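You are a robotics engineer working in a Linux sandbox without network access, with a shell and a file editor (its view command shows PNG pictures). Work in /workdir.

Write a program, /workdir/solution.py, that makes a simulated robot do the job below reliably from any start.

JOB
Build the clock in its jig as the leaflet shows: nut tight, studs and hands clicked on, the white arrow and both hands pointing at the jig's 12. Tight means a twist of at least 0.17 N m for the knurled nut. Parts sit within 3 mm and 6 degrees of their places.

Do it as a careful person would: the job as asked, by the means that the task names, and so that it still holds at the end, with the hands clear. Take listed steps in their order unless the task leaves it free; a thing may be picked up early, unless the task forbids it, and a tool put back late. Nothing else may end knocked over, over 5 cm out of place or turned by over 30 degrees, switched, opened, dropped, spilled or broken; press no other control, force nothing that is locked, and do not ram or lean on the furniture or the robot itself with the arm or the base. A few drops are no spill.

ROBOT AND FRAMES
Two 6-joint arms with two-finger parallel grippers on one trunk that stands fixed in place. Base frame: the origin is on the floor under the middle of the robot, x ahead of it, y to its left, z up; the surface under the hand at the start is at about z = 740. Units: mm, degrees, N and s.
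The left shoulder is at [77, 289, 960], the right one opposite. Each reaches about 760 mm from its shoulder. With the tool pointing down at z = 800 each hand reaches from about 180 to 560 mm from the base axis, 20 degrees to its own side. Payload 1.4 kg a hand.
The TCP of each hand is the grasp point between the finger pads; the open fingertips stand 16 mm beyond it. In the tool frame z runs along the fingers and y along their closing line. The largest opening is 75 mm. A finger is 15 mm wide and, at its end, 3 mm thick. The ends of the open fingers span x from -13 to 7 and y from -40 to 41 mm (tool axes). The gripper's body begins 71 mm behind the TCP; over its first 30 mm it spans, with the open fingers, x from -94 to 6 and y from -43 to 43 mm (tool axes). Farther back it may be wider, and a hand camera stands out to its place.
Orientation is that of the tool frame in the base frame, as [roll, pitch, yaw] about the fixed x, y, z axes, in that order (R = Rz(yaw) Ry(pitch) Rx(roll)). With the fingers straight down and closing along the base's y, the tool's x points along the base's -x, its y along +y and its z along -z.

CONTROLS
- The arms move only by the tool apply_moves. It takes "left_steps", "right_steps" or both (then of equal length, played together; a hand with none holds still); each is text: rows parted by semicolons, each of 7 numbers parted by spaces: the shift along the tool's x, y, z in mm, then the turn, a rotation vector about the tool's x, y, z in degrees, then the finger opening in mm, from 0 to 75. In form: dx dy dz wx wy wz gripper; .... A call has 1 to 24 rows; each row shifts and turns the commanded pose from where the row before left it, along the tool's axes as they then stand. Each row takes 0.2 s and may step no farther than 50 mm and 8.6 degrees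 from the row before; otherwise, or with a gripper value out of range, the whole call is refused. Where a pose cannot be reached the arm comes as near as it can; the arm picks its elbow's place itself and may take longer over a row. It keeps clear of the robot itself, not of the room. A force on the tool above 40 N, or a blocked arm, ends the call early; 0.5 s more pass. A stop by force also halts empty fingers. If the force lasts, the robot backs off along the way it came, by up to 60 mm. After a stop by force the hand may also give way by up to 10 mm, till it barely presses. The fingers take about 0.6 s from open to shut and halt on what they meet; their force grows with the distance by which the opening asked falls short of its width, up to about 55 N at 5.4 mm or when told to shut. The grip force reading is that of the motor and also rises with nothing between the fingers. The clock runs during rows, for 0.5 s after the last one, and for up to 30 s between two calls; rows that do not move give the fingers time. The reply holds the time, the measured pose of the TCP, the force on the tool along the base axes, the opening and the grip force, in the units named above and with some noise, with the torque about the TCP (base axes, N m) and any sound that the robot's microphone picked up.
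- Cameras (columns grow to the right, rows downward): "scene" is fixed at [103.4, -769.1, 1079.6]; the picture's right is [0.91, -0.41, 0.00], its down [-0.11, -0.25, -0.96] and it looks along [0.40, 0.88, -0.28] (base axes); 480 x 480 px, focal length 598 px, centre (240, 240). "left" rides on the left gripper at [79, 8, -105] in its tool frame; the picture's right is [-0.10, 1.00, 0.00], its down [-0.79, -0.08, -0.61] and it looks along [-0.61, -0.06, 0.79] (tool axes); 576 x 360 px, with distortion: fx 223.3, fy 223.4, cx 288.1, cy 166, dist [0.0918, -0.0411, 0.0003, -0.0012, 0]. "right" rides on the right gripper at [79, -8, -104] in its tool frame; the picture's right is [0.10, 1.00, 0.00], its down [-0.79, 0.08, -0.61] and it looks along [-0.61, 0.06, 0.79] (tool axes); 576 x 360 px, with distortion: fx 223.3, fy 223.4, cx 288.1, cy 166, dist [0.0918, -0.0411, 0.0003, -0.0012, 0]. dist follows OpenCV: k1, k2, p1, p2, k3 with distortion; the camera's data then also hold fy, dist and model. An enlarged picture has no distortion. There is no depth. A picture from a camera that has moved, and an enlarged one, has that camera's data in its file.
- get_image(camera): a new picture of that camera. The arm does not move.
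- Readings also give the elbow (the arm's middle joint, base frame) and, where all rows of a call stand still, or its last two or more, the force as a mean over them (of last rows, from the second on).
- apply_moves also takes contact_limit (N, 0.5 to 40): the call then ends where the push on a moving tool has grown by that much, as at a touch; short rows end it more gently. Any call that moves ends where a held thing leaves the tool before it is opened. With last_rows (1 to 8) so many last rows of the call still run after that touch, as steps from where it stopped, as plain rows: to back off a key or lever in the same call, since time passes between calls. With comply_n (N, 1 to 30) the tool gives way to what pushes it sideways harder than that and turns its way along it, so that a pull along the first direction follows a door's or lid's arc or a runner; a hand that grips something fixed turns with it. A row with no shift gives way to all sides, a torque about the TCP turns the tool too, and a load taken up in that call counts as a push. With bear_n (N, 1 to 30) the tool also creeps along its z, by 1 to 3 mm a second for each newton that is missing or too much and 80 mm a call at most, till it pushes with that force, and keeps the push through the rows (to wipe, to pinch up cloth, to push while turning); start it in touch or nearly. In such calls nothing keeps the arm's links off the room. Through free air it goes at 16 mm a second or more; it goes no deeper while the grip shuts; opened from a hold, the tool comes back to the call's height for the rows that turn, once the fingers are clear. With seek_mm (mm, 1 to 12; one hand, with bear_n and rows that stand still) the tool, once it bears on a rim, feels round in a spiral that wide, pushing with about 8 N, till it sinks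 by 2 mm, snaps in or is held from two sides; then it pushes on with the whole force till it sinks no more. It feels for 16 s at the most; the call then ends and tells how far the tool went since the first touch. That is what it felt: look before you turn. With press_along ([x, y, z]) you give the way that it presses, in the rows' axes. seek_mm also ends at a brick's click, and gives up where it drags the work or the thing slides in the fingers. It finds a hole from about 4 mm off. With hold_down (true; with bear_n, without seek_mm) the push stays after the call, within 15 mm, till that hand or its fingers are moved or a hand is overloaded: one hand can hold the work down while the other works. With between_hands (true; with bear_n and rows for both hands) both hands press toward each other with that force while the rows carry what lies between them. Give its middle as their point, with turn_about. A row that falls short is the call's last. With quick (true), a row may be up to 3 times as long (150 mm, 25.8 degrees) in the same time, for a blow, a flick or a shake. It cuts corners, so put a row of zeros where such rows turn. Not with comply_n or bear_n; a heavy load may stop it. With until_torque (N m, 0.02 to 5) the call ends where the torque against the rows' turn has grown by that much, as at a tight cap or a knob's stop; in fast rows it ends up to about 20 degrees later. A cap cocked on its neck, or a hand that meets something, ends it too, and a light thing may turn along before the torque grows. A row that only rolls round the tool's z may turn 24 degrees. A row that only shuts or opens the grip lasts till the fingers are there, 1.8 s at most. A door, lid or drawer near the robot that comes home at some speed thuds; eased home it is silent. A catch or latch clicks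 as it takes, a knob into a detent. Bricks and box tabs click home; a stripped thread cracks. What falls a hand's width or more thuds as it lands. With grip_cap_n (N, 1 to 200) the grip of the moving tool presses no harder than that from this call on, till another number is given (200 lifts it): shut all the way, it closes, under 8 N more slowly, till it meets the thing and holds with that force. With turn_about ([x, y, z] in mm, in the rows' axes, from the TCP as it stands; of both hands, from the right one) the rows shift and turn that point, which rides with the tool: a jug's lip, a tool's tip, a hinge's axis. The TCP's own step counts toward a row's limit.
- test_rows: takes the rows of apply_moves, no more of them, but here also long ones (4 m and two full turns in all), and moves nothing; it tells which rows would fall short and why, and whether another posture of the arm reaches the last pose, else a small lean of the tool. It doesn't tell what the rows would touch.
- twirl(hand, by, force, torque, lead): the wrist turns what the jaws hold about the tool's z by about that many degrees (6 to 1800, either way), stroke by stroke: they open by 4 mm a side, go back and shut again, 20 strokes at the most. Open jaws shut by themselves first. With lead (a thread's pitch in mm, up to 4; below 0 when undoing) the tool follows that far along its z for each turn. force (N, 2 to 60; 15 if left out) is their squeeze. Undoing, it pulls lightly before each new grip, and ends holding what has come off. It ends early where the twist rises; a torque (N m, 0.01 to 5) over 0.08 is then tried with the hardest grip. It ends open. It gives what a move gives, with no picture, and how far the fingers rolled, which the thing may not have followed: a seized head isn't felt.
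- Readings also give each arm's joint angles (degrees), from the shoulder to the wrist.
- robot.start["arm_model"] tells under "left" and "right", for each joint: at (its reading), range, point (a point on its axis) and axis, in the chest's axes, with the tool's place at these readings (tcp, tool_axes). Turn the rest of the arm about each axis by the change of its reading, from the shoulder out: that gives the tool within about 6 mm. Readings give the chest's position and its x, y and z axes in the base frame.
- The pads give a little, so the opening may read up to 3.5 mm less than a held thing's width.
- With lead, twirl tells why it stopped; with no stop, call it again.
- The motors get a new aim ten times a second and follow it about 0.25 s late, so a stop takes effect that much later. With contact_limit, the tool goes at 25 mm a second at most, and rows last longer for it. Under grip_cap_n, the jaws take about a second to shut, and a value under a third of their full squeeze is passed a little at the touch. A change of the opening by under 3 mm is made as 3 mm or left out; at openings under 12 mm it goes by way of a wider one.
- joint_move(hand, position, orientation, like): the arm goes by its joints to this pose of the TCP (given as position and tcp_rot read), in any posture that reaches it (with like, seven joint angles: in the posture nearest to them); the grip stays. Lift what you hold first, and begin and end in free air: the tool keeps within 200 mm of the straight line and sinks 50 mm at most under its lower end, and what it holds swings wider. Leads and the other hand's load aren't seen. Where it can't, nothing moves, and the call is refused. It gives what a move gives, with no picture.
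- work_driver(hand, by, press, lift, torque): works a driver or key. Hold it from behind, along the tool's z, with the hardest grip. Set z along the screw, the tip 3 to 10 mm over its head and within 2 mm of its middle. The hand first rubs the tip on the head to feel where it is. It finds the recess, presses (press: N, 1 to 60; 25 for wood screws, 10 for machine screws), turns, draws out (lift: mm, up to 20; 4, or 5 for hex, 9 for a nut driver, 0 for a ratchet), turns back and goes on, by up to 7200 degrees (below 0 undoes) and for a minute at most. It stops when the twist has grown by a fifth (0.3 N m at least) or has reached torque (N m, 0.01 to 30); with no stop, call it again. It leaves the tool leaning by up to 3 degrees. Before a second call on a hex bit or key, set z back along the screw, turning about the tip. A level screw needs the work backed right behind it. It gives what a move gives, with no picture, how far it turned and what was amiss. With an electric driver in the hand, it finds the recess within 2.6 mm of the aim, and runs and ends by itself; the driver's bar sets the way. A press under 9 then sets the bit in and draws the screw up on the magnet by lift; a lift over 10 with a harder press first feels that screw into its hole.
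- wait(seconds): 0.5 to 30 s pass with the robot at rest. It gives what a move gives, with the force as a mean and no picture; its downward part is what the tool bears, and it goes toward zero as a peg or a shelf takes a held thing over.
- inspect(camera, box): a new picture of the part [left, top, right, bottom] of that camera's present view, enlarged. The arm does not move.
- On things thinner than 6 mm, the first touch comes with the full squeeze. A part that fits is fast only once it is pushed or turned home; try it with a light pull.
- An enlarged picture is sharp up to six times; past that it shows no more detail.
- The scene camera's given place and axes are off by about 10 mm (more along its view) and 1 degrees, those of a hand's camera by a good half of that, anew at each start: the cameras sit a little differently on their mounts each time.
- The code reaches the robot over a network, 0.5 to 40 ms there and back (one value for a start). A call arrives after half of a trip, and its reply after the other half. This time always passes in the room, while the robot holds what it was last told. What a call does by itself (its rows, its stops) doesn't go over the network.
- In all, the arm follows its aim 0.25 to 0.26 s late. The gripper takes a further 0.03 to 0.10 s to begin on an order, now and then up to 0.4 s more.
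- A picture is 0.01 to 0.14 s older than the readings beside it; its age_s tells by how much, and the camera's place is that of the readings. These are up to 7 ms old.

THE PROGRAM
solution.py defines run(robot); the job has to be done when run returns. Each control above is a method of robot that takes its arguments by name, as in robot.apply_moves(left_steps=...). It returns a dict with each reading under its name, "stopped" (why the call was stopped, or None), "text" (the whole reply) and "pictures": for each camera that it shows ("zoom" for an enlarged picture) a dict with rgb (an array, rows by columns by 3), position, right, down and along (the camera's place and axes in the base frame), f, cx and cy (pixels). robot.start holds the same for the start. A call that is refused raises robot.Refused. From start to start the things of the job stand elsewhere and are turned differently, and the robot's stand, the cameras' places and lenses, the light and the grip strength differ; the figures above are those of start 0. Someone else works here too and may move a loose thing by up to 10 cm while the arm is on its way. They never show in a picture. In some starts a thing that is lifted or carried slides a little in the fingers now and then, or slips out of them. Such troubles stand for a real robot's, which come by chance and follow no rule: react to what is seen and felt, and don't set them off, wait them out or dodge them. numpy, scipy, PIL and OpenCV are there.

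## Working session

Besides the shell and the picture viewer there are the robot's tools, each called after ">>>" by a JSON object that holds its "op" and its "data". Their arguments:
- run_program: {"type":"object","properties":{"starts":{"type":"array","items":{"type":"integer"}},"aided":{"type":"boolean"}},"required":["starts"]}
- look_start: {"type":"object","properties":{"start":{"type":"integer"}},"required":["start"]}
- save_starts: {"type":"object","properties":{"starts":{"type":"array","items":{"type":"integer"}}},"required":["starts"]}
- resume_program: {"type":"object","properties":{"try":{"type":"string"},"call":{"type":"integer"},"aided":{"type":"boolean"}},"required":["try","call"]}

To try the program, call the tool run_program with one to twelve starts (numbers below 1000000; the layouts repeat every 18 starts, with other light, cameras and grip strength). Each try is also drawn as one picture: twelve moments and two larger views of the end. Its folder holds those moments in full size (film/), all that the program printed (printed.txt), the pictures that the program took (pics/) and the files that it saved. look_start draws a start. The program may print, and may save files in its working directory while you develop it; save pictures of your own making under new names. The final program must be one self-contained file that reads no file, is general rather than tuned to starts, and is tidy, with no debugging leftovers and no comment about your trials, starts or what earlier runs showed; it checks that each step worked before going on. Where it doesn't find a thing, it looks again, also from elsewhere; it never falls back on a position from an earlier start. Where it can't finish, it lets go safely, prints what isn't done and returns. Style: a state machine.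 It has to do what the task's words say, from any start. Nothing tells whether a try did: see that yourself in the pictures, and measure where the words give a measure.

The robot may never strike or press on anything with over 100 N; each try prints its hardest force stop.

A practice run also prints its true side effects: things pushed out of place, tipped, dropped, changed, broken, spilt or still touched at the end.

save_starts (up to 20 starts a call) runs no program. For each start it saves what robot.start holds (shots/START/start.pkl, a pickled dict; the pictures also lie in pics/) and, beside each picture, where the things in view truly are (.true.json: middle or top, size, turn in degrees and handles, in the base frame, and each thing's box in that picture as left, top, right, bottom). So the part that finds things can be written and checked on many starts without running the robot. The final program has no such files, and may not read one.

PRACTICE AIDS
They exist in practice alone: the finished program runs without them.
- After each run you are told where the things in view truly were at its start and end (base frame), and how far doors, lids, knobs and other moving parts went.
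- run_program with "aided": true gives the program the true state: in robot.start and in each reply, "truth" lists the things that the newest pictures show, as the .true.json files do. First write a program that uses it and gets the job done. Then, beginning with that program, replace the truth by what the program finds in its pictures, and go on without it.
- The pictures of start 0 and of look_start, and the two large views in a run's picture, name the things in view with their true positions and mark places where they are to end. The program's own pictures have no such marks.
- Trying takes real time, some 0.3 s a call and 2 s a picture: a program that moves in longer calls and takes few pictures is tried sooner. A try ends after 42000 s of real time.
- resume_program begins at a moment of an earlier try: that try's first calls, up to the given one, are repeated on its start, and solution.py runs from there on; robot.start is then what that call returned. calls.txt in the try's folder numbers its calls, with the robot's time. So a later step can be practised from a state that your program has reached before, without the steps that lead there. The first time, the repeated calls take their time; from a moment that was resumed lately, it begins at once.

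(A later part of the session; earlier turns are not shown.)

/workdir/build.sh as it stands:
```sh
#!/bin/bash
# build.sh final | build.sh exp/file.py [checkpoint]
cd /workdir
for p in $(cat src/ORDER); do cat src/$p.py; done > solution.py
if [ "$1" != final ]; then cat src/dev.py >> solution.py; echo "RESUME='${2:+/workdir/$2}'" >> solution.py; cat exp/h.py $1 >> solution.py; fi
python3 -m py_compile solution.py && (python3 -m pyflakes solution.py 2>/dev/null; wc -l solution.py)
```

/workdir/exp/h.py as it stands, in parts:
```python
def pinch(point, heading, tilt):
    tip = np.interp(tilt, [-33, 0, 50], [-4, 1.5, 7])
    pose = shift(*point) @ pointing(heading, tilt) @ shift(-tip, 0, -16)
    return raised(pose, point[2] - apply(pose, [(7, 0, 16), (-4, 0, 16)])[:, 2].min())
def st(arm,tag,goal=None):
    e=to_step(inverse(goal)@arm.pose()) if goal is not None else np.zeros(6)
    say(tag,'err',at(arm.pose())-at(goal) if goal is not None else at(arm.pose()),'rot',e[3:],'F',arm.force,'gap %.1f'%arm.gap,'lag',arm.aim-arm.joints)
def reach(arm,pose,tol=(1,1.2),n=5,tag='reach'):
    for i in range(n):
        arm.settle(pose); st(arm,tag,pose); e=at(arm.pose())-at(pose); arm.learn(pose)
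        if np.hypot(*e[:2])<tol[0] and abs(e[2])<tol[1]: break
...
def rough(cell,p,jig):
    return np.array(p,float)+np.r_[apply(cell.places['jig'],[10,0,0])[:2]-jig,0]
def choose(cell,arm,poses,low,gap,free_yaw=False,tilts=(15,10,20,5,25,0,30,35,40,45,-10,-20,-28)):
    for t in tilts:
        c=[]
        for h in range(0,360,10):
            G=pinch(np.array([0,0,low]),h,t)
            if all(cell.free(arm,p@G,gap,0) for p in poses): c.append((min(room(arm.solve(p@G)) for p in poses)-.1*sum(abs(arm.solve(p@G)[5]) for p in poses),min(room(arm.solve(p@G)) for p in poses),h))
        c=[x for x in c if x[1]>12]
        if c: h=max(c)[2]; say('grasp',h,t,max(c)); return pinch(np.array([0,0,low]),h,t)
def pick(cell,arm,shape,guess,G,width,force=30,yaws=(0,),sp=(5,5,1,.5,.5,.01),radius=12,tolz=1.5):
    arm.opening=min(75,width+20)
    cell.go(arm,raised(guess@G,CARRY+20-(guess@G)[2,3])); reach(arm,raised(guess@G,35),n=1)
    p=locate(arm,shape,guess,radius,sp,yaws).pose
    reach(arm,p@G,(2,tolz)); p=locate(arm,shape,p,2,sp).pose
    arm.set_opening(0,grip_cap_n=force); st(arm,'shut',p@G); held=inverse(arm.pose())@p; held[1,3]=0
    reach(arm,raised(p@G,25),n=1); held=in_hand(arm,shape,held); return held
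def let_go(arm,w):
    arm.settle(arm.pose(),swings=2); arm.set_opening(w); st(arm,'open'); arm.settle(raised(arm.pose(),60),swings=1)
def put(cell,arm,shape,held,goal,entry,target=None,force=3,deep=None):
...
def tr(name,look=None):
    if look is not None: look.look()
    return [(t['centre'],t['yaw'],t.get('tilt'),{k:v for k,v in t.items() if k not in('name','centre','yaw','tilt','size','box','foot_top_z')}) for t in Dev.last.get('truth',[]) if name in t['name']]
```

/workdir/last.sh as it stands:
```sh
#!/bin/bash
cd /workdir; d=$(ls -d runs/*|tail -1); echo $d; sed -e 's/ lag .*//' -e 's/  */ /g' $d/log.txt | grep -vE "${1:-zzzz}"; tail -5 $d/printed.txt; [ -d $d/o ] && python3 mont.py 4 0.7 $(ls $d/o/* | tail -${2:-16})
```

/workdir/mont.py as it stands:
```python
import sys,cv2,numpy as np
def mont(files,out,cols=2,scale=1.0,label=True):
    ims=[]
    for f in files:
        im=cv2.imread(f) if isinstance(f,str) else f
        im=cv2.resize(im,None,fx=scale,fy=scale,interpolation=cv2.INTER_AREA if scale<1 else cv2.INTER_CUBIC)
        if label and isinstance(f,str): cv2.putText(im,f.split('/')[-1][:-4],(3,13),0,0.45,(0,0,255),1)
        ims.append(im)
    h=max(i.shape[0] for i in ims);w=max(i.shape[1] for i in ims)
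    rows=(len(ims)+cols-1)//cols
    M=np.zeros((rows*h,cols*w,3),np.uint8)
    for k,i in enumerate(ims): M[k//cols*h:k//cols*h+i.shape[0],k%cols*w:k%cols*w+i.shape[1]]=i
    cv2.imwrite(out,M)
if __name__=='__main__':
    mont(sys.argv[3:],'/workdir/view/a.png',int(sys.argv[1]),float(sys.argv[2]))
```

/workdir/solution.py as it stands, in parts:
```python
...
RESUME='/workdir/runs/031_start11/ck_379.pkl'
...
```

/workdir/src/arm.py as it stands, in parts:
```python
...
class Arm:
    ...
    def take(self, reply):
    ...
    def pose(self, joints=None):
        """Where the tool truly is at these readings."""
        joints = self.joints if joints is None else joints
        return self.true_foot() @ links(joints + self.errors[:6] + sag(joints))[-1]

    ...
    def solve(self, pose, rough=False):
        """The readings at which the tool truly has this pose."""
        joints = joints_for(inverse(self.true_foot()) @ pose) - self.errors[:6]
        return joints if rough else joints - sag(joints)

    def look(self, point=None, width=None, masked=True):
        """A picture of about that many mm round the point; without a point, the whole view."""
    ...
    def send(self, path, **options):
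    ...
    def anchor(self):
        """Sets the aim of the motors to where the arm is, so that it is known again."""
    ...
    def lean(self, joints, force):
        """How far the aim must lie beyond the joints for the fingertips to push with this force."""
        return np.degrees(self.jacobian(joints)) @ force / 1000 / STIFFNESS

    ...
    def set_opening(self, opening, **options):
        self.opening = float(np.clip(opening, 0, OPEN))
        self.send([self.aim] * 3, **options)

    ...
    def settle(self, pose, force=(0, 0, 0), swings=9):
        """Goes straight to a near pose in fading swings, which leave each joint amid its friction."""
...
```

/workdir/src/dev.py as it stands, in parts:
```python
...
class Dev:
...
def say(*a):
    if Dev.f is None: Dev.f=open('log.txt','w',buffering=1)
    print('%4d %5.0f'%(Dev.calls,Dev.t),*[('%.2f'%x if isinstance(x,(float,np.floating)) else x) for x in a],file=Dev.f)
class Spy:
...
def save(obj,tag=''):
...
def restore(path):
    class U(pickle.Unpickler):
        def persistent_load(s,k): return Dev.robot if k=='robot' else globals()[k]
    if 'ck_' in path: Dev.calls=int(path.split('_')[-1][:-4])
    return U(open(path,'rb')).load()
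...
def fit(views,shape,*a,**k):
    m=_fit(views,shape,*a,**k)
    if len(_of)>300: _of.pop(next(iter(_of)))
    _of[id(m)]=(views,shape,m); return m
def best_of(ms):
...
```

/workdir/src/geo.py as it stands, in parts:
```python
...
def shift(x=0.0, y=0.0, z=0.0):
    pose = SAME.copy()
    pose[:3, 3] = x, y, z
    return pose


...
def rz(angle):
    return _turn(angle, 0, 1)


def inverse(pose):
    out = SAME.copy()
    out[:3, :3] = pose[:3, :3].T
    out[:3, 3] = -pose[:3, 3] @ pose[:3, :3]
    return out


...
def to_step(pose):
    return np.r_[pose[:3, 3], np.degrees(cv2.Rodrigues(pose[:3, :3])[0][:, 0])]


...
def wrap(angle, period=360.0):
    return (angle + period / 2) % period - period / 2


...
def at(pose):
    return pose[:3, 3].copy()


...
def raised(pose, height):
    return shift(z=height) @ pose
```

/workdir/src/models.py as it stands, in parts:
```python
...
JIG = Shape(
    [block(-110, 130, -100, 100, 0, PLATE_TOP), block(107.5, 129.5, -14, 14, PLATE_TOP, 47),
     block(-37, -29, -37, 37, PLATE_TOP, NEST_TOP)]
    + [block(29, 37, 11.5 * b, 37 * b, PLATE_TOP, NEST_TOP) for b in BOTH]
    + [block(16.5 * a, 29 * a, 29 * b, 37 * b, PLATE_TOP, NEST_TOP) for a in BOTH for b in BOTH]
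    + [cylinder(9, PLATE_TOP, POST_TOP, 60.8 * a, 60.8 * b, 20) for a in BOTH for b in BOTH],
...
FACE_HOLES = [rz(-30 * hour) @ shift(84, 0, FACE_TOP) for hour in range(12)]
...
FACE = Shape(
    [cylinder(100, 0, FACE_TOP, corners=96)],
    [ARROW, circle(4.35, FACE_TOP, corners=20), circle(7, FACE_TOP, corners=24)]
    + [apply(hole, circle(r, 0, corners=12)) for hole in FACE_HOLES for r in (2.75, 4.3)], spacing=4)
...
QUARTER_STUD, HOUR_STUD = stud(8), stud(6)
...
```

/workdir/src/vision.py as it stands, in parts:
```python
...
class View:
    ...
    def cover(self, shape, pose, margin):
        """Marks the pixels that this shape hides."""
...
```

```bash
cd /workdir && ./last.sh 'reach|shut' 12
```

```text
runs/032_start11
 380 716 down err [0.46 0.55 3.51] rot [-0.05 -0.11 -0.28] F [ 1.4 -0.7 5.2] gap 21.0
 381 716 [0.07 0. 0. ] [([408.0, 140.0, 801.0], -10.0, 0, {})]
 384 719 open [([408.0, 140.0, 801.0], -10.0, 0, {})]
 384 719 == checkpoint nut loose real 105 cpu 1
 385 719 see locate NUT 0.38/1.00 [397.6 146.9 794.5] yaw 60.0 lean 0.0
 390 733 turned err [ 0.35 -0.64 -0.71] rot [ 0.47 -0.01 -1.05] F [-0.4 0.2 -0.3] gap 20.6
 391 733 [0. 0.07 0.03] [([407.0, 141.0, 801.0], -63.0, 0, {})] [([408.0, 141.0, 785.0], -88.0, 0, {})] [([407.0, 141.0, 789.0], -10.0, 0, {})] [([415.0, 141.0, 790.0], -90.0, 0, {})]
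 392 735 turned err [ 0.42 -0.41 -0.99] rot [ 0.25 -0.52 -0.83] F [-1.6 -0.8 0.3] gap 20.6
 393 735 [-0.01 0.03 0.07] [([408.0, 141.0, 800.0], -117.0, 0, {})] [([408.0, 141.0, 785.0], -88.0, 0, {})] [([407.0, 141.0, 789.0], -10.0, 0, {})] [([416.0, 141.0, 790.0], -90.0, 0, {})]
 394 737 turned err [ 0.49 -0.19 -1.25] rot [-0.01 -0.66 -1.08] F [-1.3 -0.7 2.8] gap 20.3
 395 737 [0.02 0. 0.04] [([408.0, 141.0, 800.0], -170.0, 0, {})] [([408.0, 141.0, 785.0], -88.0, 0, {})] [([408.0, 141.0, 789.0], -10.0, 0, {})] [([416.0, 141.0, 790.0], -90.0, 0, {})]
 397 740 == checkpoint stroke real 135 cpu 1
 398 740 see locate NUT 0.41/1.00 [397.5 146.7 794.1] yaw 60.0 lean 0.0
 403 754 turned err [-0.31 -0.7 0.1 ] rot [ 0.09 0. -0.94] F [-1. 0.6 0.5] gap 21.0
 404 754 [0.02 0.05 0.01] [([407.0, 141.0, 800.0], 137.0, 0, {})] [([408.0, 141.0, 785.0], -88.0, 0, {})] [([407.0, 141.0, 789.0], -10.0, 0, {})] [([415.0, 141.0, 790.0], -90.0, 0, {})]
 405 756 turned err [ 0.89 0.06 -0.19] rot [ 0.24 -0.52 -0.93] F [-4. 1. 0.6] gap 21.0
 406 756 [ 0.05 -0.03 0.07] [([408.0, 141.0, 800.0], 84.0, 0, {})] [([409.0, 141.0, 785.0], -88.0, 0, {})] [([408.0, 141.0, 789.0], -10.0, 0, {})] [([416.0, 141.0, 790.0], -90.0, 0, {})]
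 407 758 turned err [ 0.54 -0.85 -0.15] rot [-0.16 -0.44 -0.89] F [-1.7 0.6 4. ] gap 21.0
 408 758 [ 0.03 -0.04 0.01] [([409.0, 141.0, 800.0], 31.0, 0, {})] [([409.0, 141.0, 785.0], -88.0, 0, {})] [([408.0, 141.0, 789.0], -10.0, 0, {})] [([417.0, 141.0, 790.0], -90.0, 0, {})]
 410 760 == checkpoint stroke real 163 cpu 1
 411 760 see locate NUT 0.44/1.00 [398. 146.4 793.7] yaw 60.0 lean 0.0
 417 777 turned err [1.12 0.33 0.6 ] rot [ 0.28 -0.28 -0.94] F [ 1.4 -0.8 0.4] gap 21.0
 418 777 [0.04 0.06 0.04] [([407.0, 141.0, 800.0], -20.0, 0, {})] [([408.0, 141.0, 785.0], -88.0, 0, {})] [([408.0, 141.0, 789.0], -10.0, 0, {})] [([415.0, 141.0, 790.0], -90.0, 0, {})]
 419 779 turned err [ 0.57 -1.27 -0.06] rot [ 0.17 -0.42 -0.73] F [-2.3 -0.4 3.3] gap 21.0
 420 779 [ 0.08 -0.02 0.08] [([408.0, 141.0, 799.0], -73.0, 0, {})] [([408.0, 141.0, 785.0], -88.0, 0, {})] [([408.0, 141.0, 789.0], -10.0, 0, {})] [([416.0, 141.0, 790.0], -90.0, 0, {})]
 421 781 turned err [-0.04 -1.15 -0.02] rot [ 0.13 -0.56 -0.87] F [-0.6 -0.7 3.9] gap 21.0
 422 781 [0. 0. 0.14] [([408.0, 141.0, 799.0], -126.0, 0, {})] [([408.0, 141.0, 785.0], -88.0, 0, {})] [([408.0, 141.0, 789.0], -10.0, 0, {})] [([416.0, 141.0, 790.0], -90.0, 0, {})]
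 424 784 == checkpoint stroke real 193 cpu 1
 425 784 see locate NUT 0.41/1.00 [397.7 146.5 793.6] yaw 60.0 lean 0.0
 430 798 turned err [ 0.67 -0.73 0.12] rot [ 0.3 -0.09 -0.85] F [ 1.3 0.1 -0.1] gap 20.3
 431 798 [0.07 0.09 0.06] [([407.0, 141.0, 799.0], -177.0, 0, {})] [([408.0, 141.0, 785.0], -88.0, 0, {})] [([408.0, 141.0, 789.0], -10.0, 0, {})] [([415.0, 141.0, 790.0], -90.0, 0, {})]
 432 800 turned err [ 1.02 -0.31 -0.06] rot [ 0.14 -0.42 -0.93] F [-1.2 -0.5 1.1] gap 20.3
 433 800 [ 0.05 -0.02 0.08] [([408.0, 141.0, 799.0], 129.0, 0, {})] [([408.0, 141.0, 785.0], -88.0, 0, {})] [([408.0, 141.0, 789.0], -10.0, 0, {})] [([416.0, 141.0, 790.0], -90.0, 0, {})]
 434 802 turned err [ 0.85 -0.86 -0.42] rot [-0.06 -0.36 -0.49] F [ 1.2 -1.4 2.8] gap 20.3
 435 802 [-0.01 -0.05 0.05] [([408.0, 141.0, 799.0], 76.0, 0, {})] [([409.0, 141.0, 785.0], -88.0, 0, {})] [([408.0, 141.0, 789.0], -10.0, 0, {})] [([416.0, 141.0, 790.0], -90.0, 0, {})]
 437 805 == checkpoint stroke real 227 cpu 1
 438 805 see locate NUT 0.45/1.00 [397.9 146.3 793.1] yaw 60.0 lean 0.0
 443 819 turned err [ 0.26 -0.64 0.52] rot [ 0.39 0.1 -0.96] F [0.2 0.4 1.4] gap 21.0
 444 819 [0.05 0.04 0.06] [([408.0, 141.0, 799.0], 24.0, 1, {})] [([409.0, 141.0, 785.0], -88.0, 0, {})] [([409.0, 141.0, 789.0], -9.0, 0, {})] [([416.0, 141.0, 790.0], -90.0, 1, {})]
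 445 821 turned err [ 0.36 -0.57 0.58] rot [-0.05 -0.31 -0.83] F [-2.4 0.8 1.5] gap 21.0
 446 821 [-0.08 0.03 0.02] [([408.0, 141.0, 799.0], -29.0, 0, {})] [([409.0, 141.0, 785.0], -88.0, 0, {})] [([409.0, 141.0, 789.0], -9.0, 0, {})] [([416.0, 141.0, 790.0], -90.0, 0, {})]
 447 823 turned err [ 0.61 -0.29 0.74] rot [-0.03 -0.56 -0.79] F [-1.1 -0.1 3. ] gap 21.0
 448 823 [-0.02 0.02 0.05] [([409.0, 141.0, 798.0], -83.0, 0, {})] [([409.0, 141.0, 785.0], -88.0, 0, {})] [([409.0, 141.0, 789.0], -9.0, 0, {})] [([417.0, 141.0, 790.0], -90.0, 0, {})]
 450 826 == checkpoint stroke real 258 cpu 1
 451 826 see locate NUT 0.43/1.00 [398.3 147.9 792.9] yaw 60.0 lean 0.0
 456 840 turned err [ 0.68 -0.82 0.41] rot [ 0.32 -0.18 -0.74] F [ 0.4 -1.3 0. ] gap 20.6
 457 840 [0.05 0.08 0.07] [([407.0, 141.0, 798.0], -135.0, 0, {})] [([408.0, 141.0, 785.0], -88.0, 0, {})] [([408.0, 141.0, 789.0], -9.0, 0, {})] [([415.0, 141.0, 790.0], -90.0, 0, {})]
 458 842 turned err [ 0.76 -1.28 0.01] rot [ 0.19 -0.51 -0.64] F [-2.1 0.9 1.2] gap 20.6
 459 842 [-0.08 0. 0.07] [([408.0, 141.0, 798.0], 171.0, 0, {})] [([409.0, 141.0, 785.0], -88.0, 0, {})] [([409.0, 141.0, 789.0], -9.0, 0, {})] [([416.0, 141.0, 790.0], -90.0, 0, {})]
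 460 844 turned err [ 0.98 -0.59 -0.31] rot [-0.11 -0.75 -1.09] F [-1.3 -0.6 4.3] gap 20.6
 461 844 [0.07 0.07 0.03] [([409.0, 141.0, 798.0], 118.0, 0, {})] [([409.0, 141.0, 785.0], -88.0, 0, {})] [([409.0, 141.0, 789.0], -9.0, 0, {})] [([417.0, 141.0, 790.0], -90.0, 0, {})]
 463 847 == checkpoint stroke real 293 cpu 2
 464 847 see locate NUT 0.39/1.00 [398.3 148.5 793.1] yaw 60.0 lean 0.0
 470 864 turned err [ 1.04 -0.36 0.73] rot [ 0.29 0.01 -0.95] F [ 1. -1. -0.4] gap 21.0
 471 864 [0.01 0.06 0.04] [([409.0, 141.0, 798.0], 65.0, 0, {})] [([409.0, 141.0, 785.0], -88.0, 0, {})] [([409.0, 141.0, 789.0], -9.0, 0, {})] [([417.0, 141.0, 790.0], -90.0, 0, {})]
 472 865 turned err [ 0.96 -0.88 0.27] rot [ 0.05 -0.32 -0.83] F [-0.8 -0.3 0.9] gap 21.0
 473 865 [ 0.04 -0.01 0.05] [([409.0, 141.0, 798.0], 11.0, 0, {})] [([409.0, 141.0, 785.0], -88.0, 0, {})] [([409.0, 140.0, 789.0], -9.0, 0, {})] [([417.0, 140.0, 790.0], -90.0, 0, {})]
 474 867 turned err [ 1.12 -0.5 0.28] rot [ 0.12 -0.47 -0.58] F [ 1.3 -1.5 2.5] gap 21.0
 475 867 [-0.01 -0.03 0.06] [([409.0, 141.0, 798.0], -42.0, 0, {})] [([409.0, 141.0, 785.0], -88.0, 0, {})] [([409.0, 140.0, 789.0], -9.0, 0, {})] [([417.0, 141.0, 790.0], -90.0, 0, {})]
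 477 870 == checkpoint stroke real 324 cpu 2
 478 870 see locate NUT 0.42/1.00 [397.9 147.8 792.6] yaw 60.0 lean 0.0
 484 887 turned err [ 0.92 0.33 -0.82] rot [ 0.18 0.01 -1.05] F [-1.7 0. -0.7] gap 21.0
 485 887 [ 0.04 -0.01 0.07] [([407.0, 141.0, 798.0], -93.0, 0, {})] [([408.0, 141.0, 785.0], -88.0, 0, {})] [([407.0, 141.0, 789.0], -10.0, 0, {})] [([415.0, 141.0, 790.0], -90.0, 0, {})]
 486 889 turned err [ 1.34 -0.88 -1.05] rot [ 0.08 -0.41 -0.74] F [-0.3 -0.8 0. ] gap 21.0
 487 889 [ 0.04 -0.06 0.08] [([408.0, 141.0, 797.0], -147.0, 0, {})] [([409.0, 141.0, 785.0], -88.0, 0, {})] [([408.0, 141.0, 789.0], -9.0, 0, {})] [([416.0, 141.0, 790.0], -90.0, 0, {})]
 488 891 turned err [ 1.21 -0.78 -1.05] rot [-0.01 -0.56 -0.69] F [ 0.3 -0.3 2.8] gap 21.0
 489 891 [0.02 0.03 0.07] [([409.0, 141.0, 797.0], 160.0, 0, {})] [([409.0, 141.0, 785.0], -88.0, 0, {})] [([408.0, 141.0, 789.0], -9.0, 0, {})] [([417.0, 141.0, 790.0], -90.0, 0, {})]
 491 894 == checkpoint stroke real 356 cpu 2
```

```bash
cd /workdir
cat > exp/g3.py <<'E'
def run(robot):
    r=Spy(robot); cell,f,held,goal=restore(RESUME); L,R=cell.arms; jig=cell.places['jig']
    goal=raised(goal,-1)
    def T(): L.look(); return [(x[0][0][2],x[0][1]) for x in (tr('knurled'),tr('face'),tr('washer'),tr('movement'))]
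    P=lambda a: shift(*at(goal))@pinch(np.array([0,0,2]),a-22,10)
    last=158; tight=False
    for k in range(8):
        L.send([L.solve(P(a))+L.bias for a in np.linspace(-60,80,15)]); L.settle(P(80),swings=4)
        L.set_opening(0,grip_cap_n=10)
        qs=[L.solve(P(a)) for a in np.linspace(80,-80,22)]
        L.send([q+L.bias+L.lean(q,[0,0,-1]) for q in qs]); st(L,'turned',P(-80)); t=T(); say(L.torque,t)
        tight=abs(wrap(t[0][1]-last))<120; last=t[0][1]
        L.set_opening(36)
        if tight: break
    save((cell,f,held,goal),'snug')
    for force in (10,15,20,30,45):
        L.send([L.solve(P(a))+L.bias for a in np.linspace(-20,20,5)]); L.settle(P(20),swings=6)
        L.set_opening(0,grip_cap_n=force); say('--- grip',force,Dev.last['left_gripper_force'],L.torque)
        a0=20
        for a in (18,16,13,5,-5):
            qs=[L.solve(P(b)) for b in np.linspace(a0,a,4)]; a0=a
            L.send([q+L.bias for q in qs]); e=to_step(inverse(P(a))@L.pose()); say(a,'twist %.1f'%e[5],'lag6 %.2f'%(L.aim-L.joints)[5],L.torque,L.force,T())
        L.set_opening(36); save((cell,f,held,goal),'tight %d'%force)
E
./build.sh exp/g3.py runs/032_start11/ck_491.pkl
```

```text
1019 solution.py
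```

>>> {"op": "resume_program", "data": {"try": "032_start11", "call": 491, "aided": true}}

```text
start 11: the program crashed; ended at 996 s after 41 calls; force stops 0; side effects: none; picture: runs/033_start11/film.png
truly, at the start (base frame, mm): clock jig middle [418.0, 140.0, 764.0], turned -90.0 degrees; clock movement middle [440.0, -55.0, 777.0], turned -9.0 degrees; rubber gasket middle [313.0, -276.0, 759.0], turned -89.0 degrees; poured clock face middle [369.0, 503.0, 782.0], turned -93.0 degrees; brass washer middle [248.0, -278.0, 758.0], turned -89.0 degrees; knurled nut middle [415.0, -147.0, 754.0], turned -13.0 degrees; quarter stud middle [200.0, -62.0, 757.0], turned -65.0 degrees; hour stud middle [272.0, -133.0, 759.0], turned -89.0 degrees; hour stud middle [317.0, -176.0, 759.0], turned -89.0 degrees; quarter stud middle [193.0, -254.0, 748.0], turned 29.0 degrees; hour stud middle [290.0, -27.0, 746.0], turned 146.0 degrees; hour stud middle [192.0, 46.0, 746.0], turned 169.0 degrees; quarter stud middle [273.0, -177.0, 759.0], turned -89.0 degrees; hour stud middle [318.0, -220.0, 759.0], turned -89.0 degrees; hour stud middle [274.0, 19.0, 746.0], turned -139.0 degrees; quarter stud middle [316.0, -132.0, 759.0], turned -89.0 degrees
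truly, at the end (base frame, mm): clock jig middle [418.0, 140.0, 764.0], turned -90.0 degrees; clock movement middle [417.0, 141.0, 790.0], turned -90.0 degrees; poured clock face middle [409.0, 141.0, 785.0], turned -87.0 degrees; brass washer middle [409.0, 141.0, 789.0], turned -8.0 degrees; knurled nut middle [409.0, 141.0, 795.0], turned 66.0 degrees; quarter stud middle [200.0, -62.0, 757.0], turned -65.0 degrees; hour stud middle [272.0, -133.0, 759.0], turned -89.0 degrees; hour stud middle [317.0, -176.0, 759.0], turned -89.0 degrees; quarter stud middle [193.0, -254.0, 748.0], turned 29.0 degrees; hour stud middle [290.0, -27.0, 746.0], turned 146.0 degrees; hour stud middle [192.0, 46.0, 746.0], turned 169.0 degrees; quarter stud middle [273.0, -177.0, 759.0], turned -89.0 degrees; hour stud middle [318.0, -220.0, 759.0], turned -89.0 degrees; hour stud middle [274.0, 19.0, 746.0], turned -139.0 degrees; quarter stud middle [316.0, -132.0, 759.0], turned -89.0 degrees; hour stud middle [266.0, -30.0, 746.0], turned -39.0 degrees
Traceback (most recent call last):
  File "solution.py", line 1007, in run
    L.send([q+L.bias+L.lean(q,[0,0,-1]) for q in qs]); st(L,'turned',P(-80)); t=T(); say(L.torque,t)
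    ~~~~~~^^^^^^^^^^^^^^^^^^^^^^^^^^^^^^^^^^^^^^^^^^^
  File "solution.py", line 593, in send
    raise Trouble(f"the {self.side} arm was stopped: {reply['stopped'] or 'out of reach'}")
<run_path>.Trouble: the left arm was stopped: stopped in row 18 (left hand): the held thing left the tool; the commanded pose is now the measured one
```

```bash
cd /workdir && ./last.sh 'reach|shut' 12
```

```text
runs/033_start11
 496 910 turned err [ 1.21 -1.85 0.44] rot [-0.2 -0.84 -1.01] F [-0.5 -0.4 1.9] gap 20.6
 497 910 [0.02 0.04 0.04] [(797.0, 6.0), (785.0, -87.0), (789.0, -9.0), (790.0, -90.0)]
 503 927 turned err [ 0.93 -1.06 -0.54] rot [ 0.04 -0.56 -0.88] F [-0.7 -0.8 2.5] gap 21.3
 504 927 [ 0. -0.01 0.03] [(796.0, -153.0), (785.0, -87.0), (789.0, -9.0), (790.0, -90.0)]
 510 944 turned err [ 0.48 -2.13 0.17] rot [ 0.18 -0.56 -0.68] F [-2.1 1. 0.7] gap 20.6
 511 944 [ 0.02 -0.03 0.08] [(796.0, 46.0), (785.0, -87.0), (789.0, -8.0), (790.0, -90.0)]
 517 961 turned err [ 0.77 -2.63 1.7 ] rot [ 0.09 -0.75 -0.98] F [ 1.3 -1. 1.6] gap 20.3
 518 961 [0.02 0. 0.03] [(795.0, -101.0), (785.0, -86.0), (789.0, -8.0), (790.0, -90.0)]
 524 979 turned err [ 0.82 -0.98 0.66] rot [ 0.19 -0.66 -1.07] F [-2.2 -0.2 0.4] gap 21.3
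 525 979 [ 0. -0.02 0.07] [(795.0, 100.0), (785.0, -87.0), (789.0, -8.0), (790.0, -90.0)]
 531 995 >> apply_moves stopped in row 18 (left hand): the held thing left the tool; the commanded pose is now the measured one
    L.send([q+L.bias+L.lean(q,[0,0,-1]) for q in qs]); st(L,'turned',P(-80)); t=T(); say(L.torque,t)
    ~~~~~~^^^^^^^^^^^^^^^^^^^^^^^^^^^^^^^^^^^^^^^^^^^
  File "solution.py", line 593, in send
    raise Trouble(f"the {self.side} arm was stopped: {reply['stopped'] or 'out of reach'}")
<run_path>.Trouble: the left arm was stopped: stopped in row 18 (left hand): the held thing left the tool; the commanded pose is now the measured one
```

```bash
cd /workdir && tail -2 runs/033_start11/calls.txt; python3 - <<'E'
s=open('exp/g3.py').read()
s=s.replace("range(8)","range(0)").replace("    save((cell,f,held,goal),'snug')","    Dev.calls=532; L.take(r.start); L.anchor(); L.settle(raised(L.pose(),40),swings=1); L.set_opening(36); reach(L,raised(P(-20),30),n=1); reach(L,P(-20),n=1)")
open('exp/g3.py','w').write(s)
E
./build.sh exp/g3.py runs/032_start11/ck_491.pkl
```

```text
531 995.0 s apply_moves
532 995.8 s joint_move
1019 solution.py
```

>>> {"op": "resume_program", "data": {"try": "033_start11", "call": 532, "aided": true}}

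```text
start 11: the program ran to its end; ended at 1081 s after 75 calls; force stops 0; side effects: none; picture: runs/034_start11/film.png
truly, at the start (base frame, mm): clock jig middle [418.0, 140.0, 764.0], turned -90.0 degrees; clock movement middle [440.0, -55.0, 777.0], turned -9.0 degrees; rubber gasket middle [313.0, -276.0, 759.0], turned -89.0 degrees; poured clock face middle [369.0, 503.0, 782.0], turned -93.0 degrees; brass washer middle [248.0, -278.0, 758.0], turned -89.0 degrees; knurled nut middle [415.0, -147.0, 754.0], turned -13.0 degrees; quarter stud middle [200.0, -62.0, 757.0], turned -65.0 degrees; hour stud middle [272.0, -133.0, 759.0], turned -89.0 degrees; hour stud middle [317.0, -176.0, 759.0], turned -89.0 degrees; quarter stud middle [193.0, -254.0, 748.0], turned 29.0 degrees; hour stud middle [290.0, -27.0, 746.0], turned 146.0 degrees; hour stud middle [192.0, 46.0, 746.0], turned 169.0 degrees; quarter stud middle [273.0, -177.0, 759.0], turned -89.0 degrees; hour stud middle [318.0, -220.0, 759.0], turned -89.0 degrees; hour stud middle [274.0, 19.0, 746.0], turned -139.0 degrees; quarter stud middle [316.0, -132.0, 759.0], turned -89.0 degrees
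truly, at the end (base frame, mm): clock jig middle [418.0, 140.0, 764.0], turned -90.0 degrees; clock movement middle [416.0, 140.0, 790.0], turned -91.0 degrees; poured clock face middle [409.0, 140.0, 785.0], turned -88.0 degrees; brass washer middle [408.0, 140.0, 789.0], turned -10.0 degrees; knurled nut middle [408.0, 140.0, 795.0], turned 62.0 degrees; hour stud middle [272.0, -133.0, 759.0], turned -89.0 degrees; hour stud middle [317.0, -176.0, 759.0], turned -89.0 degrees; hour stud middle [290.0, -27.0, 746.0], turned 146.0 degrees; hour stud middle [192.0, 46.0, 746.0], turned 169.0 degrees; quarter stud middle [273.0, -177.0, 759.0], turned -89.0 degrees; hour stud middle [318.0, -220.0, 759.0], turned -89.0 degrees; hour stud middle [274.0, 19.0, 746.0], turned -139.0 degrees; quarter stud middle [316.0, -132.0, 759.0], turned -89.0 degrees; hour stud middle [266.0, -30.0, 746.0], turned -39.0 degrees; hour stud middle [274.0, -221.0, 759.0], turned -89.0 degrees; hour hand middle [399.0, -229.0, 761.0], turned -89.0 degrees
```

```bash
cd /workdir && ./last.sh 'reach|shut' 12
```

```text
runs/034_start11
 540 1014 --- grip 10 11.30 [-0.03 -0.01 0.01]
 542 1015 18 twist -0.4 lag6 0.64 [0. 0.01 0.07] [-2.7 1.3 -0.3] [(795.0, 65.0), (785.0, -87.0), (789.0, -8.0), (790.0, -90.0)]
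 544 1016 16 twist -0.9 lag6 0.90 [-0.01 -0.04 0.1 ] [-2.3 1.4 0.7] [(795.0, 64.0), (785.0, -88.0), (789.0, -9.0), (790.0, -91.0)]
 546 1018 13 twist -1.2 lag6 1.26 [0.02 0.06 0.13] [ 0.5 0.3 -0.6] [(795.0, 64.0), (785.0, -88.0), (789.0, -9.0), (790.0, -91.0)]
 548 1019 5 twist -1.4 lag6 1.39 [0.01 0.01 0.16] [-2.2 -0.3 -0.1] [(795.0, 64.0), (785.0, -88.0), (789.0, -9.0), (790.0, -91.0)]
 550 1021 -5 twist -0.8 lag6 0.78 [0.01 0.08 0.07] [ 1.1 -0.2 -1.1] [(795.0, 64.0), (785.0, -88.0), (789.0, -9.0), (790.0, -91.0)]
 551 1022 == checkpoint tight 10 real 173 cpu 1
 554 1029 --- grip 15 14.60 [-0.04 0.04 -0.02]
 556 1030 18 twist -0.9 lag6 0.89 [0.03 0.04 0.06] [-0.5 0. 0.7] [(795.0, 65.0), (785.0, -87.0), (789.0, -8.0), (790.0, -90.0)]
 558 1032 16 twist -0.9 lag6 0.98 [0.02 0.04 0.09] [-0.7 0. 0.2] [(795.0, 65.0), (785.0, -88.0), (789.0, -9.0), (790.0, -91.0)]
 560 1033 13 twist -1.3 lag6 1.35 [0.01 0.02 0.17] [-1.8 0.6 0.6] [(795.0, 64.0), (785.0, -88.0), (789.0, -9.0), (790.0, -91.0)]
 562 1034 5 twist -1.8 lag6 1.74 [0.06 0.02 0.17] [-0.3 0.1 -0.4] [(795.0, 64.0), (785.0, -88.0), (789.0, -9.0), (790.0, -91.0)]
 564 1036 -5 twist -1.4 lag6 1.37 [0.01 0.02 0.1 ] [-0.4 -0.9 -0.7] [(795.0, 64.0), (785.0, -88.0), (789.0, -9.0), (790.0, -91.0)]
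 565 1037 == checkpoint tight 15 real 200 cpu 1
 568 1044 --- grip 20 16.70 [ 0.05 0.03 -0.01]
 570 1046 18 twist -0.4 lag6 0.45 [0.02 0. 0.03] [ 0.3 -0.7 0.6] [(795.0, 64.0), (785.0, -88.0), (789.0, -9.0), (790.0, -91.0)]
 572 1047 16 twist -0.9 lag6 0.97 [0.03 0.02 0.1 ] [ 0.5 -1.6 -0.2] [(795.0, 64.0), (785.0, -88.0), (789.0, -9.0), (790.0, -91.0)]
 574 1048 13 twist -1.1 lag6 1.19 [0.02 0.07 0.14] [-2. -0.6 -0.3] [(795.0, 64.0), (785.0, -88.0), (789.0, -9.0), (790.0, -91.0)]
 576 1050 5 twist -1.7 lag6 1.54 [0.05 0.04 0.17] [ 0.6 -1.9 -0.6] [(795.0, 63.0), (785.0, -88.0), (789.0, -9.0), (790.0, -91.0)]
 578 1051 -5 twist -1.5 lag6 1.27 [ 0.06 -0.03 0.22] [-2.2 0.8 0.6] [(795.0, 63.0), (785.0, -88.0), (789.0, -9.0), (790.0, -91.0)]
 579 1052 == checkpoint tight 20 real 229 cpu 1
 582 1059 --- grip 30 26.70 [-0.01 0.03 -0.03]
 584 1060 18 twist -0.8 lag6 0.70 [0.03 0.01 0.03] [-0.2 -0.7 0.6] [(795.0, 63.0), (785.0, -87.0), (789.0, -9.0), (790.0, -91.0)]
 586 1061 16 twist -0.9 lag6 0.73 [0.08 0.04 0.06] [ 1.3 -0.5 -0.5] [(795.0, 63.0), (785.0, -87.0), (789.0, -9.0), (790.0, -91.0)]
 588 1063 13 twist -1.2 lag6 1.08 [0.03 0.06 0.09] [-0.7 -0.3 0.7] [(795.0, 63.0), (785.0, -88.0), (789.0, -9.0), (790.0, -91.0)]
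 590 1064 5 twist -2.0 lag6 1.84 [-0.02 0.07 0.22] [-0.1 -1. 0.3] [(795.0, 62.0), (785.0, -88.0), (789.0, -10.0), (790.0, -91.0)]
 592 1066 -5 twist -2.3 lag6 2.17 [-0.01 0.04 0.22] [-0.1 -1.1 -1.7] [(795.0, 62.0), (785.0, -88.0), (789.0, -10.0), (790.0, -91.0)]
 593 1067 == checkpoint tight 30 real 258 cpu 1
 596 1073 --- grip 45 41.60 [ 0.07 0.09 -0.05]
 598 1074 18 twist -0.8 lag6 0.83 [-0.03 -0.03 0.12] [-1.8 -1. 0.4] [(795.0, 62.0), (785.0, -88.0), (789.0, -9.0), (790.0, -91.0)]
 600 1076 16 twist -0.7 lag6 0.66 [0.06 0.03 0.05] [ 1.3 -1.5 0.8] [(795.0, 62.0), (785.0, -88.0), (789.0, -9.0), (790.0, -91.0)]
 602 1077 13 twist -1.4 lag6 1.33 [0.06 0.06 0.1 ] [-0.7 0.2 -1. ] [(795.0, 62.0), (785.0, -88.0), (789.0, -9.0), (790.0, -91.0)]
 604 1078 5 twist -1.9 lag6 1.64 [0.02 0.07 0.28] [ 2. -1.4 -0.6] [(795.0, 62.0), (785.0, -88.0), (789.0, -10.0), (790.0, -91.0)]
 606 1080 -5 twist -2.1 lag6 1.89 [-0.03 -0.03 0.19] [-1.5 0.4 0.4] [(795.0, 62.0), (785.0, -88.0), (789.0, -10.0), (790.0, -91.0)]
 607 1081 == checkpoint tight 45 real 285 cpu 1
```

```bash
cd /workdir && cat > exp/g4.py <<'E'
def run(robot):
    r=Spy(robot); cell,f,held,goal=restore(RESUME); L,R=cell.arms; jig=cell.places['jig']
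    goal=raised(goal,-2)
    def T(): L.look(); return [(x[0][0][2],x[0][1]) for x in (tr('knurled'),tr('face'),tr('washer'),tr('movement'),tr('jig'))]
    P=lambda a: shift(*at(goal))@pinch(np.array([0,0,1]),a-22,10)
    for tq in (.25,.35,.5,.7,1.0):
        L.send([L.solve(P(a))+L.bias for a in np.linspace(0,20,4)]); L.settle(P(20),swings=6); st(L,'at',P(20))
        L.set_opening(0,grip_cap_n=200); say('--- tq',tq,Dev.last['left_gripper_force'],L.torque,L.gap)
        try: L.send([L.solve(P(b))+L.bias for b in np.linspace(20,-20,21)],until_torque=tq)
        except Trouble as e: pass
        say('rolled',to_step(inverse(P(20))@L.pose())[5],T())
        L.set_opening(36); save((cell,f,held,goal),'tight %.2f'%tq)
E
./build.sh exp/g4.py runs/034_start11/ck_607.pkl
```

```text
1008 solution.py
```

>>> {"op": "resume_program", "data": {"try": "034_start11", "call": 607, "aided": true}}

```text
start 11: the program ran to its end; ended at 1141 s after 31 calls; force stops 0; side effects: none; picture: runs/035_start11/film.png
truly, at the start (base frame, mm): clock jig middle [418.0, 140.0, 764.0], turned -90.0 degrees; clock movement middle [440.0, -55.0, 777.0], turned -9.0 degrees; rubber gasket middle [313.0, -276.0, 759.0], turned -89.0 degrees; poured clock face middle [369.0, 503.0, 782.0], turned -93.0 degrees; brass washer middle [248.0, -278.0, 758.0], turned -89.0 degrees; knurled nut middle [415.0, -147.0, 754.0], turned -13.0 degrees; quarter stud middle [200.0, -62.0, 757.0], turned -65.0 degrees; hour stud middle [272.0, -133.0, 759.0], turned -89.0 degrees; hour stud middle [317.0, -176.0, 759.0], turned -89.0 degrees; quarter stud middle [193.0, -254.0, 748.0], turned 29.0 degrees; hour stud middle [290.0, -27.0, 746.0], turned 146.0 degrees;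 hour stud middle [192.0, 46.0, 746.0], turned 169.0 degrees; quarter stud middle [273.0, -177.0, 759.0], turned -89.0 degrees; hour stud middle [318.0, -220.0, 759.0], turned -89.0 degrees; hour stud middle [274.0, 19.0, 746.0], turned -139.0 degrees; quarter stud middle [316.0, -132.0, 759.0], turned -89.0 degrees
truly, at the end (base frame, mm): clock jig middle [418.0, 141.0, 764.0], turned -90.0 degrees; clock movement middle [416.0, 141.0, 790.0], turned -92.0 degrees; poured clock face middle [408.0, 141.0, 785.0], turned -89.0 degrees; brass washer middle [408.0, 141.0, 789.0], turned -12.0 degrees; knurled nut middle [408.0, 141.0, 795.0], turned 0.0 degrees; quarter stud middle [200.0, -62.0, 757.0], turned -65.0 degrees; hour stud middle [272.0, -133.0, 759.0], turned -89.0 degrees; hour stud middle [317.0, -176.0, 759.0], turned -89.0 degrees; quarter stud middle [193.0, -254.0, 748.0], turned 29.0 degrees; hour stud middle [290.0, -27.0, 746.0], turned 146.0 degrees; hour stud middle [192.0, 46.0, 746.0], turned 169.0 degrees; quarter stud middle [273.0, -177.0, 759.0], turned -89.0 degrees; hour stud middle [318.0, -220.0, 759.0], turned -89.0 degrees; hour stud middle [274.0, 19.0, 746.0], turned -139.0 degrees; quarter stud middle [316.0, -132.0, 759.0], turned -89.0 degrees; hour stud middle [266.0, -30.0, 746.0], turned -39.0 degrees
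```

```bash
cd /workdir && ./last.sh 'reach|shut' 12
```

```text
runs/035_start11
 609 1084 at err [0.68 0.41 0.91] rot [-0.03 -0.05 0.43] F [-0.8 0. -0.4] gap 35.7
 610 1086 --- tq 0.25 56.40 [-0.01 0.02 0. ] 20.30
 612 1092 rolled 38.20 [(795.0, 61.0), (785.0, -88.0), (789.0, -10.0), (790.0, -91.0), (764.0, -90.0)]
 613 1093 == checkpoint tight 0.25 real 170 cpu 1
 615 1097 at err [0.03 1.76 0.47] rot [ 0.16 -0.05 0.32] F [ 1.1 -1.5 -1.3] gap 36.0
 616 1098 --- tq 0.35 55.90 [ 0.03 -0.02 -0.02] 20.30
 618 1103 rolled 37.23 [(795.0, 45.0), (785.0, -88.0), (789.0, -11.0), (791.0, -91.0), (764.0, -90.0)]
 619 1105 == checkpoint tight 0.35 real 204 cpu 1
 621 1108 at err [0.1 2.24 1.17] rot [ 0.12 -0.06 0.12] F [-0.2 0.1 -0.8] gap 35.7
 622 1110 --- tq 0.50 56.30 [ 0.03 0. -0.01] 20.60
 623 1115 >> apply_moves stopped in row 18 (left hand): the torque grew by the amount asked; the commanded pose is now the measured one
 625 1116 rolled 26.34 [(795.0, 44.0), (785.0, -88.0), (789.0, -11.0), (790.0, -91.0), (764.0, -90.0)]
 626 1117 == checkpoint tight 0.50 real 224 cpu 1
 628 1121 at err [-1.56 -0.51 -0.11] rot [-0.01 -0.1 0.13] F [-0.2 0.8 -0.2] gap 36.0
 629 1122 --- tq 0.70 55.50 [-0.02 -0.01 0.03] 20.60
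 631 1128 rolled 35.99 [(795.0, 10.0), (785.0, -89.0), (789.0, -12.0), (790.0, -92.0), (764.0, -90.0)]
 632 1129 == checkpoint tight 0.70 real 255 cpu 1
 634 1132 at err [-1.99 0.66 -0.93] rot [-0.07 0.12 0.22] F [ 0.1 -0.4 0.4] gap 35.7
 635 1134 --- tq 1.00 56.40 [0.01 0.11 0.02] 20.60
 637 1140 rolled 35.40 [(795.0, 0.0), (785.0, -89.0), (789.0, -12.0), (790.0, -92.0), (764.0, -90.0)]
 638 1141 == checkpoint tight 1.00 real 289 cpu 1
```

```bash
cd /workdir
cat > exp/g5.py <<'E'
def run(robot):
    r=Spy(robot); cell,f,held,goal=restore(RESUME); L,R=cell.arms; jig=cell.places['jig']
    goal=raised(goal,-2)
    def T(): L.look(); return [(x[0][0],x[0][1]) for x in (tr('knurled'),tr('face'),tr('jig'))]
    P=lambda a: shift(*at(goal))@pinch(np.array([0,0,1]),a-22,10)
    for tq in (.3,.4,5,5,5):
        L.send([L.solve(P(a))+L.bias for a in np.linspace(0,30,4)]); L.settle(P(30),swings=6)
        L.set_opening(0,grip_cap_n=200); say('--- tq',tq,L.gap)
        try: L.send([L.solve(P(b))+L.bias for b in np.linspace(30,-30,9)],until_torque=tq)
        except Trouble as e: pass
        say('rolled',to_step(inverse(P(30))@L.pose())[5],L.torque,T())
        L.set_opening(36)
E
./build.sh exp/g5.py runs/035_start11/ck_638.pkl
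```

```text
1008 solution.py
```

>>> {"op": "resume_program", "data": {"try": "035_start11", "call": 638, "aided": true}}

```text
start 11: the program ran to its end; ended at 1187 s after 32 calls; force stops 0; side effects: none; picture: runs/036_start11/film.png
truly, at the start (base frame, mm): clock jig middle [418.0, 140.0, 764.0], turned -90.0 degrees; clock movement middle [440.0, -55.0, 777.0], turned -9.0 degrees; rubber gasket middle [313.0, -276.0, 759.0], turned -89.0 degrees; poured clock face middle [369.0, 503.0, 782.0], turned -93.0 degrees; brass washer middle [248.0, -278.0, 758.0], turned -89.0 degrees; knurled nut middle [415.0, -147.0, 754.0], turned -13.0 degrees; quarter stud middle [200.0, -62.0, 757.0], turned -65.0 degrees; hour stud middle [272.0, -133.0, 759.0], turned -89.0 degrees; hour stud middle [317.0, -176.0, 759.0], turned -89.0 degrees; quarter stud middle [193.0, -254.0, 748.0], turned 29.0 degrees; hour stud middle [290.0, -27.0, 746.0], turned 146.0 degrees; hour stud middle [192.0, 46.0, 746.0], turned 169.0 degrees; quarter stud middle [273.0, -177.0, 759.0], turned -89.0 degrees; hour stud middle [318.0, -220.0, 759.0], turned -89.0 degrees; hour stud middle [274.0, 19.0, 746.0], turned -139.0 degrees; quarter stud middle [316.0, -132.0, 759.0], turned -89.0 degrees
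truly, at the end (base frame, mm): clock jig middle [417.0, 143.0, 764.0], turned -93.0 degrees; clock movement middle [415.0, 143.0, 790.0], turned -94.0 degrees; poured clock face middle [408.0, 143.0, 785.0], turned -91.0 degrees; brass washer middle [407.0, 143.0, 789.0], turned -15.0 degrees; knurled nut middle [407.0, 143.0, 795.0], turned -19.0 degrees; hour stud middle [272.0, -133.0, 759.0], turned -89.0 degrees; hour stud middle [317.0, -176.0, 759.0], turned -89.0 degrees; quarter stud middle [193.0, -254.0, 748.0], turned 29.0 degrees; hour stud middle [290.0, -27.0, 746.0], turned 146.0 degrees; quarter stud middle [273.0, -177.0, 759.0], turned -89.0 degrees; hour stud middle [318.0, -220.0, 759.0], turned -89.0 degrees; hour stud middle [274.0, 19.0, 746.0], turned -139.0 degrees; quarter stud middle [316.0, -132.0, 759.0], turned -89.0 degrees; hour stud middle [266.0, -30.0, 746.0], turned -39.0 degrees; hour stud middle [274.0, -221.0, 759.0], turned -89.0 degrees; hour hand middle [399.0, -229.0, 761.0], turned -89.0 degrees
```

```bash
cd /workdir && ./last.sh 'reach|shut' 12
```

```text
runs/036_start11
 641 1147 --- tq 0.30 20.30
 642 1148 >> apply_moves stopped in row 4 (left hand): the torque grew by the amount asked; the commanded pose is now the measured one
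 644 1148 rolled 5.85 [ 0.05 0.07 -0.04] [([408.0, 141.0, 795.0], 2.0), ([408.0, 141.0, 786.0], -86.0), ([418.0, 141.0, 764.0], -90.0)]
 648 1156 --- tq 0.40 22.80
 649 1157 >> apply_moves stopped in row 5 (left hand): the torque grew by the amount asked; the commanded pose is now the measured one
 651 1158 rolled 10.37 [-0.02 0.02 -0.04] [([408.0, 141.0, 797.0], -1.0), ([408.0, 141.0, 787.0], -86.0), ([418.0, 141.0, 764.0], -90.0)]
 655 1165 --- tq 5 20.60
 657 1167 rolled 57.27 [ 0.03 -0.03 0.24] [([408.0, 141.0, 795.0], -16.0), ([408.0, 141.0, 785.0], -89.0), ([418.0, 141.0, 764.0], -91.0)]
 661 1174 --- tq 5 20.60
 663 1176 rolled 57.43 [0.04 0.01 0.06] [([408.0, 142.0, 795.0], -18.0), ([408.0, 142.0, 785.0], -90.0), ([418.0, 142.0, 764.0], -92.0)]
 667 1183 --- tq 5 20.60
 669 1186 rolled 57.67 [-0.05 0. 0.15] [([407.0, 143.0, 795.0], -19.0), ([408.0, 143.0, 785.0], -91.0), ([417.0, 143.0, 764.0], -93.0)]
```

```bash
cd /workdir
cat > exp/g6.py <<'E'
def run(robot):
    r=Spy(robot); cell,f,held,goal=restore(RESUME); L,R=cell.arms; jig=cell.places['jig']
    L.settle(raised(L.pose(),60),swings=1)
    for shape,w,p,hour in ((QUARTER_STUD,16,(316,-132),0),(HOUR_STUD,12,(272,-133),4),(QUARTER_STUD,16,(273,-177),6)):
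        n=shift(*rough(cell,(*p,757),(418,140)))
        goal=shift(*at(f@FACE_HOLES[hour]))@rz(40)
        G=choose(cell,L,[n,goal],3,32,tilts=(20,25,30,35))
        held=pick(cell,L,shape,n,G,w,40)
        def target(goal,held):
            v=L.look(at(goal),160); v.cover(shape,L.pose()@held,2)
            g=best_of([fit([v],FACE,f,[3,3,1,.3,.3,1],(10,8,6,4,3,2,2))]).pose
            return shift(*(at(g@FACE_HOLES[hour])-at(goal)))@goal
        held,goal=put(cell,L,shape,held,goal,5.4,target,2,deep=3.5)
        def T(): L.look(); return [x[:3] for x in tr('stud') if x[0][2]>780][-3:],tr('face')[0][:3]
        say(T()); P=goal@inverse(held)
        for F in (4,6,8,11,14,18,22,26):
            L.settle(P,(0,0,-F),3); text=L.text; st(L,'press %d'%F,P); say(T())
            if 'click' in text: break
        L.settle(P,swings=2); let_go(L,30); say(T()); save((cell,f),'stud')
E
./build.sh exp/g6.py runs/035_start11/ck_626.pkl
```

```text
1015 solution.py
```

>>> {"op": "resume_program", "data": {"try": "035_start11", "call": 626, "aided": true}}

```text
start 11: the program ran to its end; ended at 1319 s after 131 calls; force stops 0; side effects: none; picture: runs/037_start11/film.png
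truly, at the start (base frame, mm): clock jig middle [418.0, 140.0, 764.0], turned -90.0 degrees; clock movement middle [440.0, -55.0, 777.0], turned -9.0 degrees; rubber gasket middle [313.0, -276.0, 759.0], turned -89.0 degrees; poured clock face middle [369.0, 503.0, 782.0], turned -93.0 degrees; brass washer middle [248.0, -278.0, 758.0], turned -89.0 degrees; knurled nut middle [415.0, -147.0, 754.0], turned -13.0 degrees; quarter stud middle [200.0, -62.0, 757.0], turned -65.0 degrees; hour stud middle [272.0, -133.0, 759.0], turned -89.0 degrees; hour stud middle [317.0, -176.0, 759.0], turned -89.0 degrees; quarter stud middle [193.0, -254.0, 748.0], turned 29.0 degrees; hour stud middle [290.0, -27.0, 746.0], turned 146.0 degrees; hour stud middle [192.0, 46.0, 746.0], turned 169.0 degrees; quarter stud middle [273.0, -177.0, 759.0], turned -89.0 degrees; hour stud middle [318.0, -220.0, 759.0], turned -89.0 degrees; hour stud middle [274.0, 19.0, 746.0], turned -139.0 degrees; quarter stud middle [316.0, -132.0, 759.0], turned -89.0 degrees
truly, at the end (base frame, mm): clock jig middle [418.0, 140.0, 764.0], turned -90.0 degrees; clock movement middle [416.0, 140.0, 790.0], turned -91.0 degrees; poured clock face middle [409.0, 140.0, 785.0], turned -88.0 degrees; brass washer middle [408.0, 140.0, 789.0], turned -11.0 degrees; knurled nut middle [408.0, 140.0, 795.0], turned 44.0 degrees; quarter stud middle [200.0, -61.0, 757.0], turned -65.0 degrees; hour stud middle [370.0, 66.0, 792.0], turned -42.0 degrees; hour stud middle [317.0, -176.0, 759.0], turned -89.0 degrees; hour stud middle [290.0, -27.0, 746.0], turned 146.0 degrees; quarter stud middle [325.0, 137.0, 790.0], turned -51.0 degrees; hour stud middle [318.0, -220.0, 759.0], turned -89.0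 degrees; hour stud middle [274.0, 19.0, 746.0], turned -139.0 degrees; quarter stud middle [493.0, 144.0, 790.0], turned -48.0 degrees; hour stud middle [266.0, -30.0, 746.0], turned -39.0 degrees; hour stud middle [274.0, -221.0, 759.0], turned -89.0 degrees; hour hand middle [398.0, -229.0, 761.0], turned -89.0 degrees
```

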